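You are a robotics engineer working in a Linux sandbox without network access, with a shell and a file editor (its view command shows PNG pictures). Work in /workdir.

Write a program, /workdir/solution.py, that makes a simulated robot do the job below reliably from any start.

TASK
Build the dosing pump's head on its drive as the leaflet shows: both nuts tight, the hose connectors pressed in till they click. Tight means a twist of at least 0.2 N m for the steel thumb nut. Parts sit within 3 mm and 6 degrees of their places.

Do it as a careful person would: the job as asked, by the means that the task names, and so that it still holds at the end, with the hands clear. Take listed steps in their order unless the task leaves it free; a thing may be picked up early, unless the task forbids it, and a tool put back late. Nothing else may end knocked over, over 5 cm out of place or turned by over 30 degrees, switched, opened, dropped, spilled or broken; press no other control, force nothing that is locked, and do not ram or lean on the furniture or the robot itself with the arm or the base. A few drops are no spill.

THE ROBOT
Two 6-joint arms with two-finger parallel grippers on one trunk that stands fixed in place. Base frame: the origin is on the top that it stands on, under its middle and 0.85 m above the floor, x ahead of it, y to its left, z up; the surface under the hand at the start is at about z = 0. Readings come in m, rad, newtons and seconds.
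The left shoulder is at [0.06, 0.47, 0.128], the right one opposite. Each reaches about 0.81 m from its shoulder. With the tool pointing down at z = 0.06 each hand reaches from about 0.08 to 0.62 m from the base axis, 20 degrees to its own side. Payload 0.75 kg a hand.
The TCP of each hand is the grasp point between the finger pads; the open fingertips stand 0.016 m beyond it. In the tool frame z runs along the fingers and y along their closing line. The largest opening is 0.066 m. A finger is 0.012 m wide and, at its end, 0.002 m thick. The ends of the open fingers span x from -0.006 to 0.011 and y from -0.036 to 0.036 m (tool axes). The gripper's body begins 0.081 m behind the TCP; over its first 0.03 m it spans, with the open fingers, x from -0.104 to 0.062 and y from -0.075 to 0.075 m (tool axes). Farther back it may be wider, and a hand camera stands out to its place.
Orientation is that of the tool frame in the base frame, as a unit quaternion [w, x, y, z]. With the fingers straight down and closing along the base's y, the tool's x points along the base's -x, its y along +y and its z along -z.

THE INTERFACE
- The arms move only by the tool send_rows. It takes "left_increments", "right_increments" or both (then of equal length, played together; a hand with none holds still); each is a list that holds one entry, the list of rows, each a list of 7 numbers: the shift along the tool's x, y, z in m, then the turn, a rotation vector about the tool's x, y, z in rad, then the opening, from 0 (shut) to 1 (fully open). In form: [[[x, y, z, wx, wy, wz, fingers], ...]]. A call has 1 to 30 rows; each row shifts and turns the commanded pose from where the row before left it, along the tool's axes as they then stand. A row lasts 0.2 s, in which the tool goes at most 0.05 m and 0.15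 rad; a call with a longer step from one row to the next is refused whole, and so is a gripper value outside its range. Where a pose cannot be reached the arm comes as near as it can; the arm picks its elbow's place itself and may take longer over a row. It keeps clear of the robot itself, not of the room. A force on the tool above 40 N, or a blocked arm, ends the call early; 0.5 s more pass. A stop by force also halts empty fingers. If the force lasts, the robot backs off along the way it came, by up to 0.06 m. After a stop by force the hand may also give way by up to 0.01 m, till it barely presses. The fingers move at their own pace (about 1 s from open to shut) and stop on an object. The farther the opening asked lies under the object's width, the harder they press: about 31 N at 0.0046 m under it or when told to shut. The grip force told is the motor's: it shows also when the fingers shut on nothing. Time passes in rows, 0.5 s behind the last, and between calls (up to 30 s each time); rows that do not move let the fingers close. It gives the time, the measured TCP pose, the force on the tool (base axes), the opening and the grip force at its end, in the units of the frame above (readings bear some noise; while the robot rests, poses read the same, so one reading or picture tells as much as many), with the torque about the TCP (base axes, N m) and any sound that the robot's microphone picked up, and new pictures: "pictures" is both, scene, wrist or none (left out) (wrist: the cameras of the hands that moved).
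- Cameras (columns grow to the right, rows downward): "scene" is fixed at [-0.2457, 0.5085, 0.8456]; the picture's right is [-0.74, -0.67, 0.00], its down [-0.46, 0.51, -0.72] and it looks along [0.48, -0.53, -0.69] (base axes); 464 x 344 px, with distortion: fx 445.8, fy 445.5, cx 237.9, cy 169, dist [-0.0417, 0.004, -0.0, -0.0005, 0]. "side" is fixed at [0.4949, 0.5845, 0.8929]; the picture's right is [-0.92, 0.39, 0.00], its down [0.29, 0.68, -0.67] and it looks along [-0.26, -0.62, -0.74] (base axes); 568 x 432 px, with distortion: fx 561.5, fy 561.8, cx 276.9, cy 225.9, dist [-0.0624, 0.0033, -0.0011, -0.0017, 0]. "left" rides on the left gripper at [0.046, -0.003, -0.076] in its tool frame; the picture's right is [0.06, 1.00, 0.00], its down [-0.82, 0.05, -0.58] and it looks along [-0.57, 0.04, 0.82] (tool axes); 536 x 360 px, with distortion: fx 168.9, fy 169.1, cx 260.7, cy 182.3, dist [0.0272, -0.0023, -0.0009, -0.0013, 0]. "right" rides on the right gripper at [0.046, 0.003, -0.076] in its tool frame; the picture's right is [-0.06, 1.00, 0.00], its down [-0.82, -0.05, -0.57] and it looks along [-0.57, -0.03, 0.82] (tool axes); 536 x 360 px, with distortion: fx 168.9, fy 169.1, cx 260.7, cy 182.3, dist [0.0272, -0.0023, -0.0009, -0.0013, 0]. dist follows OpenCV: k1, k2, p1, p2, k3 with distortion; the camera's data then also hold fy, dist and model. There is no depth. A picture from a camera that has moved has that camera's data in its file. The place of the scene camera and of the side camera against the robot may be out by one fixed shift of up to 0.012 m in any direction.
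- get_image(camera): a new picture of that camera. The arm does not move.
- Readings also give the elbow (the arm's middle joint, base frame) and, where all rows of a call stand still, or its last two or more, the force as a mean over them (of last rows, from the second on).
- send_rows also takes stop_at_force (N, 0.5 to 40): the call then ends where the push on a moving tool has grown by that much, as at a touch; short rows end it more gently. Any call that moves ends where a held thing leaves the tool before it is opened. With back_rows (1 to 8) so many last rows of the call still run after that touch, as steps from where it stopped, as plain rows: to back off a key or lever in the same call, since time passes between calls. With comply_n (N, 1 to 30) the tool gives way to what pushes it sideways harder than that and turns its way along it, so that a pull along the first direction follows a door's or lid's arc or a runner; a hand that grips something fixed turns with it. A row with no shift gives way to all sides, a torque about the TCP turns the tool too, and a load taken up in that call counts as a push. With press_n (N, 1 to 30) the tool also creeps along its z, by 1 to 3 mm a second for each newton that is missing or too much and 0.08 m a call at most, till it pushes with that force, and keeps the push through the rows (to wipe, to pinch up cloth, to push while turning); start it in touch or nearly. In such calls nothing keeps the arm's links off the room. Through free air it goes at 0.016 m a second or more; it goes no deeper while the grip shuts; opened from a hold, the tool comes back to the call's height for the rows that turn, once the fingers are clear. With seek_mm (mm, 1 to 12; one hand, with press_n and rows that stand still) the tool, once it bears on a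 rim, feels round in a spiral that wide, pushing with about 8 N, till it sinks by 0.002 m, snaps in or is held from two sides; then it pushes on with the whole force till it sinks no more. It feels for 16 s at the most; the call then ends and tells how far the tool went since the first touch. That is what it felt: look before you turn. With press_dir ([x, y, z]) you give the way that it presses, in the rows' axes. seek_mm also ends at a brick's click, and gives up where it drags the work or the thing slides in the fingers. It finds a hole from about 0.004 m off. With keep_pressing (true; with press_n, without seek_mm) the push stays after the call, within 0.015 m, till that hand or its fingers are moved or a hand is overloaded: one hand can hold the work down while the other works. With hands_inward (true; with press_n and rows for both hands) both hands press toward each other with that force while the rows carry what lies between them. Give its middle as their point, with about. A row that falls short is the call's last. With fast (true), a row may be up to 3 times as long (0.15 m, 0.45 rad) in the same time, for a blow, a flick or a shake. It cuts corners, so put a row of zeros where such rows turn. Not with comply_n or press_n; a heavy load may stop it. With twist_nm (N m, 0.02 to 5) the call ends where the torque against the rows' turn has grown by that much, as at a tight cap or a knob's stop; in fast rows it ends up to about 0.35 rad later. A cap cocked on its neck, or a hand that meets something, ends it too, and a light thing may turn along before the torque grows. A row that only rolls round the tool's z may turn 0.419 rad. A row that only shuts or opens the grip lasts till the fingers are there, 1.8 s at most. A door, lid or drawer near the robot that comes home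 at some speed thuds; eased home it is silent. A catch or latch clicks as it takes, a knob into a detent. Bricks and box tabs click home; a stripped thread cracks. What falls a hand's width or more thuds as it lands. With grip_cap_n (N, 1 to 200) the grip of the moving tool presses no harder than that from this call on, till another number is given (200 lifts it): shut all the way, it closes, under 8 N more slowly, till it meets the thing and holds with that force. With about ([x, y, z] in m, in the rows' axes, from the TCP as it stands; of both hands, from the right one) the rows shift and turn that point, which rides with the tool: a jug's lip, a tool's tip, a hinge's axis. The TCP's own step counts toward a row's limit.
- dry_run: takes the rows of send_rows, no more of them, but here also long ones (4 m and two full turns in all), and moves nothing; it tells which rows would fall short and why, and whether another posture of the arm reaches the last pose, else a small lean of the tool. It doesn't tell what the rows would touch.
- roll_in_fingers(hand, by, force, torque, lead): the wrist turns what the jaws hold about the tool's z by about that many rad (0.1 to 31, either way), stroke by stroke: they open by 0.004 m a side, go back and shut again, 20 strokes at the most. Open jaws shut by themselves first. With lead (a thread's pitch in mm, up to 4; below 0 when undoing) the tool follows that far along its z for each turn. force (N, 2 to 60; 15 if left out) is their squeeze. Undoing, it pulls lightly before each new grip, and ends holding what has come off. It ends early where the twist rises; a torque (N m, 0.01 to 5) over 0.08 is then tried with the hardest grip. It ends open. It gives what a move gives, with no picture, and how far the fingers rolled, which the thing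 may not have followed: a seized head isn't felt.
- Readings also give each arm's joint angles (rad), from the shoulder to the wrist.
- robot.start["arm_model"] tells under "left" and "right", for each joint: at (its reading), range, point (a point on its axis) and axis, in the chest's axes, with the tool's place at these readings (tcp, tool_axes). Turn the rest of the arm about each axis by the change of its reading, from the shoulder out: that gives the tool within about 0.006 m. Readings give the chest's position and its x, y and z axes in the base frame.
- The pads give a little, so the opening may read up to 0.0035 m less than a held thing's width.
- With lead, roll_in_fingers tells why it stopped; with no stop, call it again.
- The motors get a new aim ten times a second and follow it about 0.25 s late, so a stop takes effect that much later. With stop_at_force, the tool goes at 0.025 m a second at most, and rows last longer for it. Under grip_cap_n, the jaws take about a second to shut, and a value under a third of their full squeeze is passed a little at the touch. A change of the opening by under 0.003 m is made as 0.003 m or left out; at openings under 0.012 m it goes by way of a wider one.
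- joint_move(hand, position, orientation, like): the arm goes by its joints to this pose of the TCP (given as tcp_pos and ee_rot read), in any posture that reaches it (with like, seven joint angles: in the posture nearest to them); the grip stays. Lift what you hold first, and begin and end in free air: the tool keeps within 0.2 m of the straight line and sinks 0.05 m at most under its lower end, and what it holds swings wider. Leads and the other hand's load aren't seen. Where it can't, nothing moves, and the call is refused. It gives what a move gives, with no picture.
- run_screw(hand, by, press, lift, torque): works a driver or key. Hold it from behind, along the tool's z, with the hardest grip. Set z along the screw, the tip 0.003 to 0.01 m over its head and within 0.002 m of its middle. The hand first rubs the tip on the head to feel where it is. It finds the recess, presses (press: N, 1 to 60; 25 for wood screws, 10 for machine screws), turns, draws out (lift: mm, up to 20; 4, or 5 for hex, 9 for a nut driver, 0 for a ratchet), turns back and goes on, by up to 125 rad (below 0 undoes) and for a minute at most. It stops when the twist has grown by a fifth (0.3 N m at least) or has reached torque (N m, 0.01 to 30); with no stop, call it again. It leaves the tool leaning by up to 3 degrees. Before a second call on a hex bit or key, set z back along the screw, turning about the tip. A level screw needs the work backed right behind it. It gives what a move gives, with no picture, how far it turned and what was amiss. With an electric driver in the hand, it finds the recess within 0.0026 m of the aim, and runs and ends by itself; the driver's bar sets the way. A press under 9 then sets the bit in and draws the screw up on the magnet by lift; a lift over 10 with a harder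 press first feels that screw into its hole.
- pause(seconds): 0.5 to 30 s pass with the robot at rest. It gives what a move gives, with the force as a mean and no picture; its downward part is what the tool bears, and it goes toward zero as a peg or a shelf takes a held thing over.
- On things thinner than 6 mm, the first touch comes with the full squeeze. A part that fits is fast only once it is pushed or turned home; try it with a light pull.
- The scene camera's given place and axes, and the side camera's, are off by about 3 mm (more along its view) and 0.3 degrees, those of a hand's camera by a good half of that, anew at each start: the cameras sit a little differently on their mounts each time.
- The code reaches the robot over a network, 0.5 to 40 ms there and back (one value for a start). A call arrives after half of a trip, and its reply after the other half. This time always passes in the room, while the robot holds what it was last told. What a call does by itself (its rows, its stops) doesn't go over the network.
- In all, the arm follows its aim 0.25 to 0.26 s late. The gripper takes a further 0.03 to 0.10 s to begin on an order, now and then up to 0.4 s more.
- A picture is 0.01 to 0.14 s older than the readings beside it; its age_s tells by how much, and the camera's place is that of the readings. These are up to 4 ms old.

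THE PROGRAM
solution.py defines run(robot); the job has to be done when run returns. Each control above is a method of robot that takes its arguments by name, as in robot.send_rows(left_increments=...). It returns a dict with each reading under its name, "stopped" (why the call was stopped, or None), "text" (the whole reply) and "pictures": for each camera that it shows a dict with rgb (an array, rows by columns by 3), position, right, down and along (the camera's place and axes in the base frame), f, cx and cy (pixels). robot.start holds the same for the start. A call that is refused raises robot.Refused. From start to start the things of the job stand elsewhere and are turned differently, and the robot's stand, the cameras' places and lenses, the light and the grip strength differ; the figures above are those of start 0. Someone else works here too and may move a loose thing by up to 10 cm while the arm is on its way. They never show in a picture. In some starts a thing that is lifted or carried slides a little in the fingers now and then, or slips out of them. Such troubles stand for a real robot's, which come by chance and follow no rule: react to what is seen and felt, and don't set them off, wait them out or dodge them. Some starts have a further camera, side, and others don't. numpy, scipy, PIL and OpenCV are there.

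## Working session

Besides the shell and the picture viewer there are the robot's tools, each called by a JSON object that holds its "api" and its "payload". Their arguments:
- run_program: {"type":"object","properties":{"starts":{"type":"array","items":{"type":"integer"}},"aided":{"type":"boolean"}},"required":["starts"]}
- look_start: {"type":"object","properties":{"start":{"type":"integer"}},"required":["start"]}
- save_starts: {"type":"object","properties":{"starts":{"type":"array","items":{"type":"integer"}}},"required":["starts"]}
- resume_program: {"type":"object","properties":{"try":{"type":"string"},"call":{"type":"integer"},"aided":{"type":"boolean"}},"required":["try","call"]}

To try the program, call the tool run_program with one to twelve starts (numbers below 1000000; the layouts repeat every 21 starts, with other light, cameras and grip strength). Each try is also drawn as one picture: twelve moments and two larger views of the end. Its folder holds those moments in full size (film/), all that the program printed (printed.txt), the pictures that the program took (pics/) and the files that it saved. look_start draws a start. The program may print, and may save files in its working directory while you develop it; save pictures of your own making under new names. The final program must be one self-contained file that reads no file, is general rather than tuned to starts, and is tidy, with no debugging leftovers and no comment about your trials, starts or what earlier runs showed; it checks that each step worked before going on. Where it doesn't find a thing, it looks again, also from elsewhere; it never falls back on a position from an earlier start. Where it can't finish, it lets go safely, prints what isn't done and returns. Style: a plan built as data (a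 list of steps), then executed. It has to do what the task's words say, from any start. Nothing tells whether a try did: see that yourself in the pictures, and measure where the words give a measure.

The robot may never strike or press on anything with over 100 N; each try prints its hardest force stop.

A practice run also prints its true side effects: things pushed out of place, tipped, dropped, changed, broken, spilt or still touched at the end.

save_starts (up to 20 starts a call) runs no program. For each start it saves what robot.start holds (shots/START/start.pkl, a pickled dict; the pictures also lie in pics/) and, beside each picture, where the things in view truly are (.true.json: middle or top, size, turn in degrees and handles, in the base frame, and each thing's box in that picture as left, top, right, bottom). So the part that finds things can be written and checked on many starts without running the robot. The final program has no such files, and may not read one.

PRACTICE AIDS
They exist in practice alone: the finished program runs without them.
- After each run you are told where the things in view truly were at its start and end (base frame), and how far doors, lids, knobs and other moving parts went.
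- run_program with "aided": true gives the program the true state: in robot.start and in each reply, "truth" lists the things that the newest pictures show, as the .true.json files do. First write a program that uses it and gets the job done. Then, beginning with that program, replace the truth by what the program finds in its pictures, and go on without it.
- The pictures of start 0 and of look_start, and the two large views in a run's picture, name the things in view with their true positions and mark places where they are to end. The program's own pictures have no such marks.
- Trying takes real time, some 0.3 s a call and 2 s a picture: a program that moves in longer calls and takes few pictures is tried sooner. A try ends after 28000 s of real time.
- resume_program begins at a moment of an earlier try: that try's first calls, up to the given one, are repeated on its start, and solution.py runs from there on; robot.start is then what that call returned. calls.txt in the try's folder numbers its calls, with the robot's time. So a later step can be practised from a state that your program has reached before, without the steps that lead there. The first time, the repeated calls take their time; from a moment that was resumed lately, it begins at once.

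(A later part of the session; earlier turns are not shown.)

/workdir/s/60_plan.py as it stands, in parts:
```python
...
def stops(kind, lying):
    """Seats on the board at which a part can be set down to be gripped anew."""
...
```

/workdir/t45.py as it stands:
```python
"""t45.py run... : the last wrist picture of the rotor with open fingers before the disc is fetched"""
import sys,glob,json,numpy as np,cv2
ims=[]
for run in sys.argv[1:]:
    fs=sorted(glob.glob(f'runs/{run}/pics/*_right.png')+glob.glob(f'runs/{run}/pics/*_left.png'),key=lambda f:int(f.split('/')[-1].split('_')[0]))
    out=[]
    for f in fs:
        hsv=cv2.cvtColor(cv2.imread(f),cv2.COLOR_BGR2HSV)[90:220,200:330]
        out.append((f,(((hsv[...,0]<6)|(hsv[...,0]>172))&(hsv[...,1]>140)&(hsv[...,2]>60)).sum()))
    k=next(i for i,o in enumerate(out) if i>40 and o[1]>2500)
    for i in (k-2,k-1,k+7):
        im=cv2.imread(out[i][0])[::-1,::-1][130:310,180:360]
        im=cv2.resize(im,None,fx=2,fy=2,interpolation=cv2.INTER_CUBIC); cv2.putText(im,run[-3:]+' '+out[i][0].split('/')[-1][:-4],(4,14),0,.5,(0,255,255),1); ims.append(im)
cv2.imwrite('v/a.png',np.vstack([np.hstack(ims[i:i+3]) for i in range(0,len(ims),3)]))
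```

```bash
cd /workdir
for f in runs/029_*/dbg.txt runs/03[0-35]_*/dbg.txt; do awk -v r=${f:5:12} '/== route/{on=($5=="cassette"); if(on){n=0; s=$0; sub(/.*\[\(/,"",s); sub(/\] dry.*/,"",s); gsub(/np.float64/,"",s); split(s,a,")"); hand=substr(s,2,1); m=s; sub(/\), \(.*/,"",m); sub(/.*\], /,"",m); sub(/\)/,"",m)}} on&&/gripped/{g=$4" "$5; printf "\n%s %s lean %s grip %s |", r, hand, m, g} on&&/ load /&&n<2{n++; t=$0; sub(/.*TRUE-est/,"",t); c=$0; sub(/.*fit [0-9.]+\/[0-9]+ /,"",c); sub(/\].*/,"]",c); printf " %s %s;", c, t} on&&/setback/{printf " SETBACK"}' $f; done | sed -E 's/ +/ /g; s/_start/ /' | sort -k5,5n | cut -c1-140 | awk '$5>=22' | tail -60; rm -f v/a.png; python3 t45.py 037_start263 037_start269
```

```text
029 52/ r lean 28 grip 11.7 32.6 | [-0. 0. 0.2] [-0.4 -0.7 -0.6] tilt 1/2; SETBACK
029 52/ r lean 28 grip 11.7 33.0 | [-0.1 -0.2 -0.2] [ 0.8 -0.1 2.4] tilt 1/1; [ 0.7 -0.1 -0.1] [ 1. -1.3 1.4] tilt 3/3;
031 54/ l lean 28 grip 11.6 33.0 | [-0.6 0.2 -0.3] [-1.6 -1.5 1.4] tilt 0/0; [ 0. -0. 0.] [ 1.9 -0.6 -0.3] tilt 1/1;
032 75/ l lean 28 grip 11.5 29.0 | [ 0.4 0.2 -0.3] [-0.6 -1.2 -0. ] tilt 1/1; [ 0.2 -0. -0.2] [ 1. -0.7 -0.1] tilt 0/0;
032 94/ r lean 28 grip 11.6 32.1 | [ 0.5 0.3 -0.2] [ 0.1 0.3 -0.9] tilt 1/1; [ 0.3 0. -0.1] [ 0.5 0.5 -0.3] tilt 1/1;
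035 138 l lean 28 grip 11.6 32.7 | [ 0.7 -0. 0.2] [-1. -2. 0.7] tilt 1/1; [ 0.1 -0.1 0.1] [ 0.9 -1.4 -0.4] tilt 0/0;
029 43/ l lean 35 grip 11.5 33.0 | [ 0.4 0.1 -0.2] [-1.6 -1. 0.2] tilt 0/0; [ 0.4 0. -0. ] [ 0.1 -1.8 -0.1] tilt 1/1;
029 50/ l lean 35 grip 11.5 32.7 | [ 0.4 0.2 -0. ] [ 0.1 0.1 -1.4] tilt 1/1; [-0.2 0.1 -0.1] [-0.7 0.4 0.6] tilt 1/0;
029 55/ l lean 35 grip 11.6 33.0 | [ 0.5 0.1 -0. ] [-0.4 0.5 -0.4] tilt 1/2; [ 0.5 0.1 -0.2] [ 0.5 1.1 -1.1] tilt 0/0;
029 62/ l lean 35 grip 11.5 32.6 | [ 0. 0.1 -0.2] [-0.6 -2. -0.2] tilt 1/0; [ 0.4 0. -0.2] [-0.3 0.3 -0.5] tilt 1/1;
029 63/ r lean 35 grip 11.5 33.1 | [ 0.5 0.4 -0. ] [ 1.6 -1.4 -0.1] tilt 1/1; [-0. 0.2 -0. ] [ 0.8 -0.5 -0.9] tilt 0/1;
029 66/ l lean 35 grip 11.5 33.4 | [-0.4 -0.5 -0. ] [ 0.8 -1.6 -0.5] tilt 0/1; [ 0.1 -0.2 -0.6] [ 0.6 -0.1 -1.5] tilt 1/1;
029 72/ l lean 35 grip 11.5 32.4 | [-0.3 -0.2 -0.2] [-0.3 -0.6 -1.7] tilt 1/1; [ 0. -0. -0.1] [ 0.6 0.2 -1.1] tilt 0/0;
029 74/ l lean 35 grip 11.6 27.4 | [ 0.6 0.2 -0.1] [ 1.5 -0.1 1.3] tilt 0/1; [ 0.4 0.2 -0.1] [-0.6 0.8 -2. ] tilt 1/1; SETBACK SETBACK SETBA
029 74/ r lean 35 grip 11.6 28.0 | [0.5 0. 0.2] [ 0.1 -0.3 -0.6] tilt 1/1; SETBACK
029 77/ l lean 35 grip 11.5 33.2 | [0. 0.5 0.1] [-2. -0.7 1. ] tilt 1/0; [ 0.2 0.1 -0. ] [ 0.8 -0.9 -0.4] tilt 1/1;
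031 50/ l lean 35 grip 11.5 32.7 | [ 0.5 0.1 -0. ] [ 0.3 -0.4 -0.9] tilt 0/1; [-0.1 0.2 -0. ] [-0.5 1.1 0.4] tilt 1/1;
031 57/ l lean 35 grip 11.7 33.1 | [-0.1 0.2 -0.3] [-0.1 0.2 0.6] tilt 0/1; [ 0.5 0.2 -0. ] [-0.1 -0.5 -1.3] tilt 0/0;
031 59/ l lean 35 grip 11.5 32.8 | [ 0.2 -0.1 -0. ] [-3.1 1.1 -1.1] tilt 1/1; [ 0.2 -0. -0.2] [-0.1 -1.2 -0.5] tilt 1/1;
031 61/ l lean 35 grip 11.6 32.1 | [-0.5 -0.1 -0. ] [ 1.5 -1.6 0.3] tilt 1/1; [ 0.3 -0.1 0.2] [ 0.3 -0.7 -4.2] tilt 2/1;
031 65/ l lean 35 grip 11.6 31.8 | [ 0.1 0.3 -0.1] [-0.3 -0.7 0.3] tilt 0/1; [-0.1 0.2 -0.4] [0.4 0.3 0. ] tilt 1/1;
031 67/ l lean 35 grip 11.5 29.0 | [-0.9 -0.3 -0. ] [ 0.6 0.1 -0.6] tilt 1/1; [-0.1 -0.1 0.1] [ 1.1 -0.5 -0.6] tilt 1/1;
031 68/ r lean 35 grip 11.8 30.1 | [ 0.1 0.1 -0.1] [1. 0.9 0.1] tilt 1/1; [-0. -0. -0.1] [ 0.5 0.9 -0.5] tilt 0/1;
031 72/ l lean 35 grip 11.5 32.0 | [0.4 0. 0.3] [ 0.1 -0.4 -1. ] tilt 1/1; [ 0.1 -0.1 0.1] [ 0.5 1. -2.1] tilt 0/0;
031 74/ l lean 35 grip 11.6 27.9 | [-0.2 0.2 -0.4] [0.5 1.2 0.5] tilt 0/0; [ 0.2 0.1 -0.2] [-0.1 0.8 0.1] tilt 1/0;
031 74/ r lean 35 grip 11.6 27.7 | [ 0.6 -0.1 -0.4] [ 0.6 -0.1 -0.2] tilt 1/1; SETBACK
031 79/ l lean 35 grip 11.6 33.1 | [ 0.1 -0.3 -0.2] [-1.9 -1. 0.3] tilt 1/1; [ 0. -0.1 -0. ] [ 0.6 0.6 -0.1] tilt 1/0;
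031 81/ l lean 35 grip 11.5 32.5 | [ 0.5 -0.1 -0.2] [0.8 0.3 0.6] tilt 0/1; [ 0.3 0.1 -0. ] [ 0.2 0.5 -0.4] tilt 1/1;
032 82/ l lean 35 grip 11.5 29.3 | [-0.3 -0.1 -0.1] [ 1.3 -2.4 0.5] tilt 0/1; [-0. -0.1 0. ] [ 0.5 -1.2 0. ] tilt 1/1;
032 83/ l lean 35 grip 11.5 33.0 | [-0.2 -0.1 -0. ] [-0.4 -0.1 -1.4] tilt 0/0; [ 0.2 -0. 0.1] [ 0.2 -0. -1.5] tilt 0/0;
032 84/ r lean 35 grip 11.5 33.2 | [-0.8 0.2 -0.4] [ 0.6 -0.3 -0. ] tilt 1/1; [ 0.1 -0. -0. ] [ 0.3 -0.5 -0.8] tilt 1/1;
032 85/ l lean 35 grip 11.6 33.5 | [-0.1 -0.1 -0. ] [-2. -1.5 -0. ] tilt 1/1; [ 0.1 -0.1 -0. ] [-0.6 -2.6 0.1] tilt 1/1;
032 87/ l lean 35 grip 11.6 32.8 | [ 0.4 -0.2 0. ] [ 0.6 -2. -1.6] tilt 1/2; [ 0.2 -0.2 0. ] [ 0.8 0.2 -2.2] tilt 0/0;
032 90/ l lean 35 grip 11.6 31.0 | [-0.2 0.5 0.2] [-0.1 0.5 1.4] tilt 0/1; [ 0.3 -0.1 0.1] [-0. -0.9 -7.3] tilt 1/1;
032 95/ r lean 35 grip 11.6 32.7 | [ 0. 0.2 -0.5] [ 0.4 -0.2 -0.1] tilt 0/1; [ 0.2 -0.1 -0.4] [ 0.9 -0.7 -0.5] tilt 0/0;
032 97/ l lean 35 grip 11.5 32.4 | [ 0.2 -0.2 -0.3] [-0.2 0. -2. ] tilt 1/1; [ 0.1 0. -0.1] [-0. 0.9 -0.4] tilt 0/0;
032 98/ l lean 35 grip 11.6 33.2 | [-0.9 0.4 0.1] [-1.2 -0.5 0.8] tilt 1/0; [ 0.5 -0.3 0.1] [ 3. -0.6 -6.4] tilt 2/1;
033 106 l lean 35 grip 11.5 31.9 | [ 0.5 -0.2 0.4] [-1.8 -0.5 0.2] tilt 0/0; [ 0.6 -0.1 0. ] [ 0.3 -0.5 -8.2] tilt 2/1;
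033 107 l lean 35 grip 11.5 32.9 | [ 0.2 0.2 -0.2] [-0.3 -0.3 -0.4] tilt 0/1; [-0.3 0.1 -0.4] [ 0.8 0.2 -0.3] tilt 1/1;
033 109 l lean 35 grip 11.5 33.0 | [0.7 0. 0.2] [ 0. -1.3 0.5] tilt 1/0; [ 0.2 0.1 -0.1] [ 0.3 -0.9 0. ] tilt 1/1;
033 110 l lean 35 grip 11.5 31.2 | [ 0.1 -0.2 -0.3] [-0.8 0.1 0.1] tilt 0/1; [ 0.3 0.1 -0.1] [ 0.3 0.7 -0.4] tilt 1/1;
033 110 r lean 35 grip 11.5 30.9 | SETBACK
033 113 l lean 35 grip 11.6 33.0 | [ 0.4 0.3 -0.2] [ 0.1 0.5 -1.3] tilt 1/1; [-0.1 0.1 -0.1] [ 0. 0.8 -0.3] tilt 1/1;
033 114 l lean 35 grip 11.5 33.3 | [ 0.3 -0.1 -0.2] [-0.8 0.7 -2.9] tilt 1/1; [ 0. -0. 0.] [-1.2 0.2 -0.4] tilt 0/1;
033 118 l lean 35 grip 11.6 32.5 | [ 1.1 -0.1 0.5] [-0.7 -0.2 0.1] tilt 1/2; [0.8 0.3 0.5] [ 0. 0.2 -1.2] tilt 0/1;
033 120 l lean 35 grip 11.6 33.1 | [ 0. 0.1 -0.2] [0.3 0.5 0.1] tilt 0/0; [ 0.3 0. -0.1] [ 0.2 0.6 -0.2] tilt 0/0;
033 121 l lean 35 grip 11.7 33.0 | [-0.3 -0.1 -0.3] [-1.6 -1.1 -0.3] tilt 0/0; [ 0.1 -0. 0. ] [ 0.7 0.8 -1. ] tilt 1/1;
033 122 l lean 35 grip 11.6 32.8 | [ 0.1 -0.2 -0.3] [-1.2 0.5 -0.6] tilt 0/0; [ 0.1 -0. -0. ] [ 0.4 0. -0.9] tilt 1/1;
033 123 l lean 35 grip 11.8 32.5 | [-0.2 -0.1 -0.2] [0.8 0.3 0.2] tilt 1/1; [0.4 0.1 0. ] [ 0.8 0.7 -1.4] tilt 1/1;
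035 128 l lean 35 grip 11.5 33.5 | [ 0.4 0.1 -0.2] [-0.3 -0.3 0.2] tilt 0/1; [-0.2 0.1 -0.3] [0.5 0.8 0. ] tilt 2/2;
035 130 l lean 35 grip 11.5 33.2 | [-0.3 -0.3 -0.3] [-0. -1.9 -0.1] tilt 1/1; [-0. -0. -0.2] [-0.7 -1.4 0.1] tilt 1/1;
035 134 l lean 35 grip 11.6 33.3 | [ 0.4 0.2 -0.1] [ 0.3 0.2 -1.2] tilt 1/1; [ 0.1 0.1 -0.1] [-0.4 0.3 -0.2] tilt 1/0;
035 135 l lean 35 grip 11.6 32.4 | [-0.3 -0. -0.5] [ 0.4 -0.9 -0.5] tilt 1/2; [-0. -0. -0.2] [ 1. 1. -1.] tilt 0/1;
035 139 l lean 35 grip 11.6 33.2 | [0.9 0.1 0.1] [-0.1 -0.2 -0.5] tilt 1/2; [ 0.3 0.1 -0. ] [ 0.5 0.4 -1.6] tilt 1/1;
035 141 l lean 35 grip 11.6 33.1 | [ 0.3 0.1 -0.1] [-0.4 0.4 -0.3] tilt 0/1; [ 0.4 -0.3 0.1] [ 0.2 -0.1 -2.5] tilt 1/2;
035 142 l lean 35 grip 11.5 33.0 | [-0. -0.5 -0.1] [-0.8 -0.8 0.3] tilt 0/0; [ 0.1 -0.1 0.1] [ 0.5 1.3 -6.9] tilt 1/1;
035 143 l lean 35 grip 11.6 33.1 | [-0.4 0.1 -0.3] [-2.3 -0.6 -0.2] tilt 1/1; [ 0. -0. -0.2] [ 0.9 -0.6 -1.1] tilt 1/1;
035 144 l lean 35 grip 11.7 33.2 | [ 0. -0.2 -0.1] [ 0.6 -0.2 0.8] tilt 0/1; [ 0.3 0. -0. ] [ 0.5 0.1 -1. ] tilt 1/1;
035 145 l lean 35 grip 11.5 33.0 | [-0.3 -0.1 0.1] [ 1.3 -1.7 -0.3] tilt 1/1; [ 0. -0. 0.2] [ 0.1 -2.6 -0.4] tilt 1/0;
```

View /workdir/v/a.png

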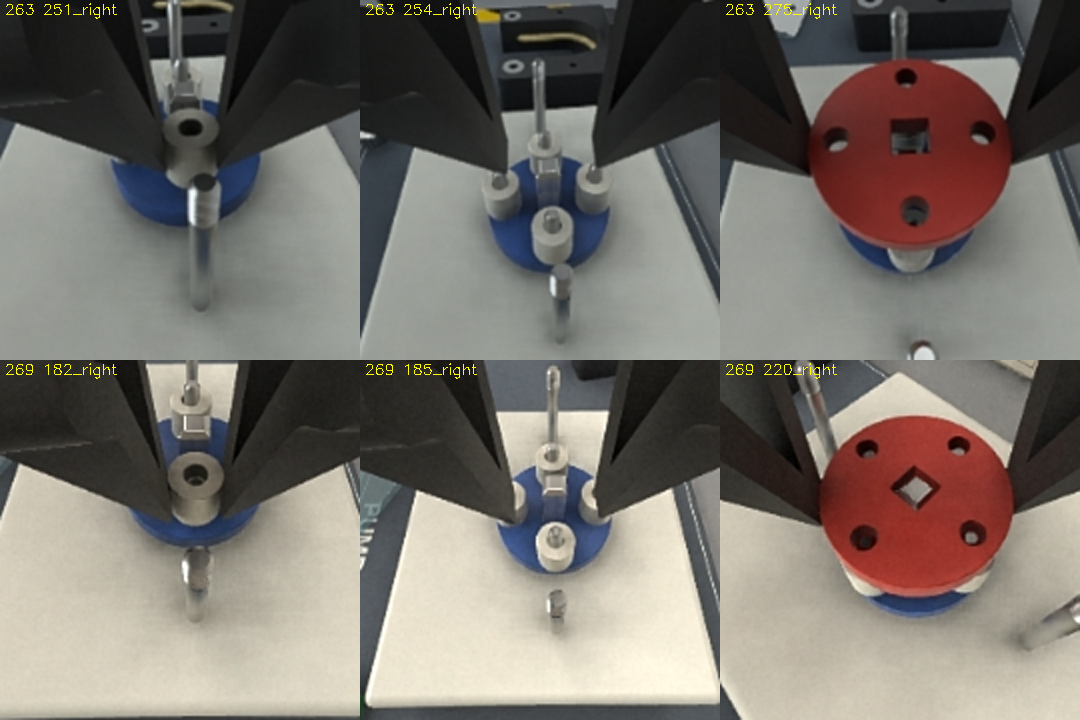

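```bash
cd /workdir && cmp solution.py x/final_036.py && echo same && python3 -m py_compile solution.py && echo compiles && wc -l solution.py && grep -nE "open\(|pickle|truth|imwrite|np\.load|np\.save" solution.py | head
```

```text
same
compiles
2171 solution.py
```

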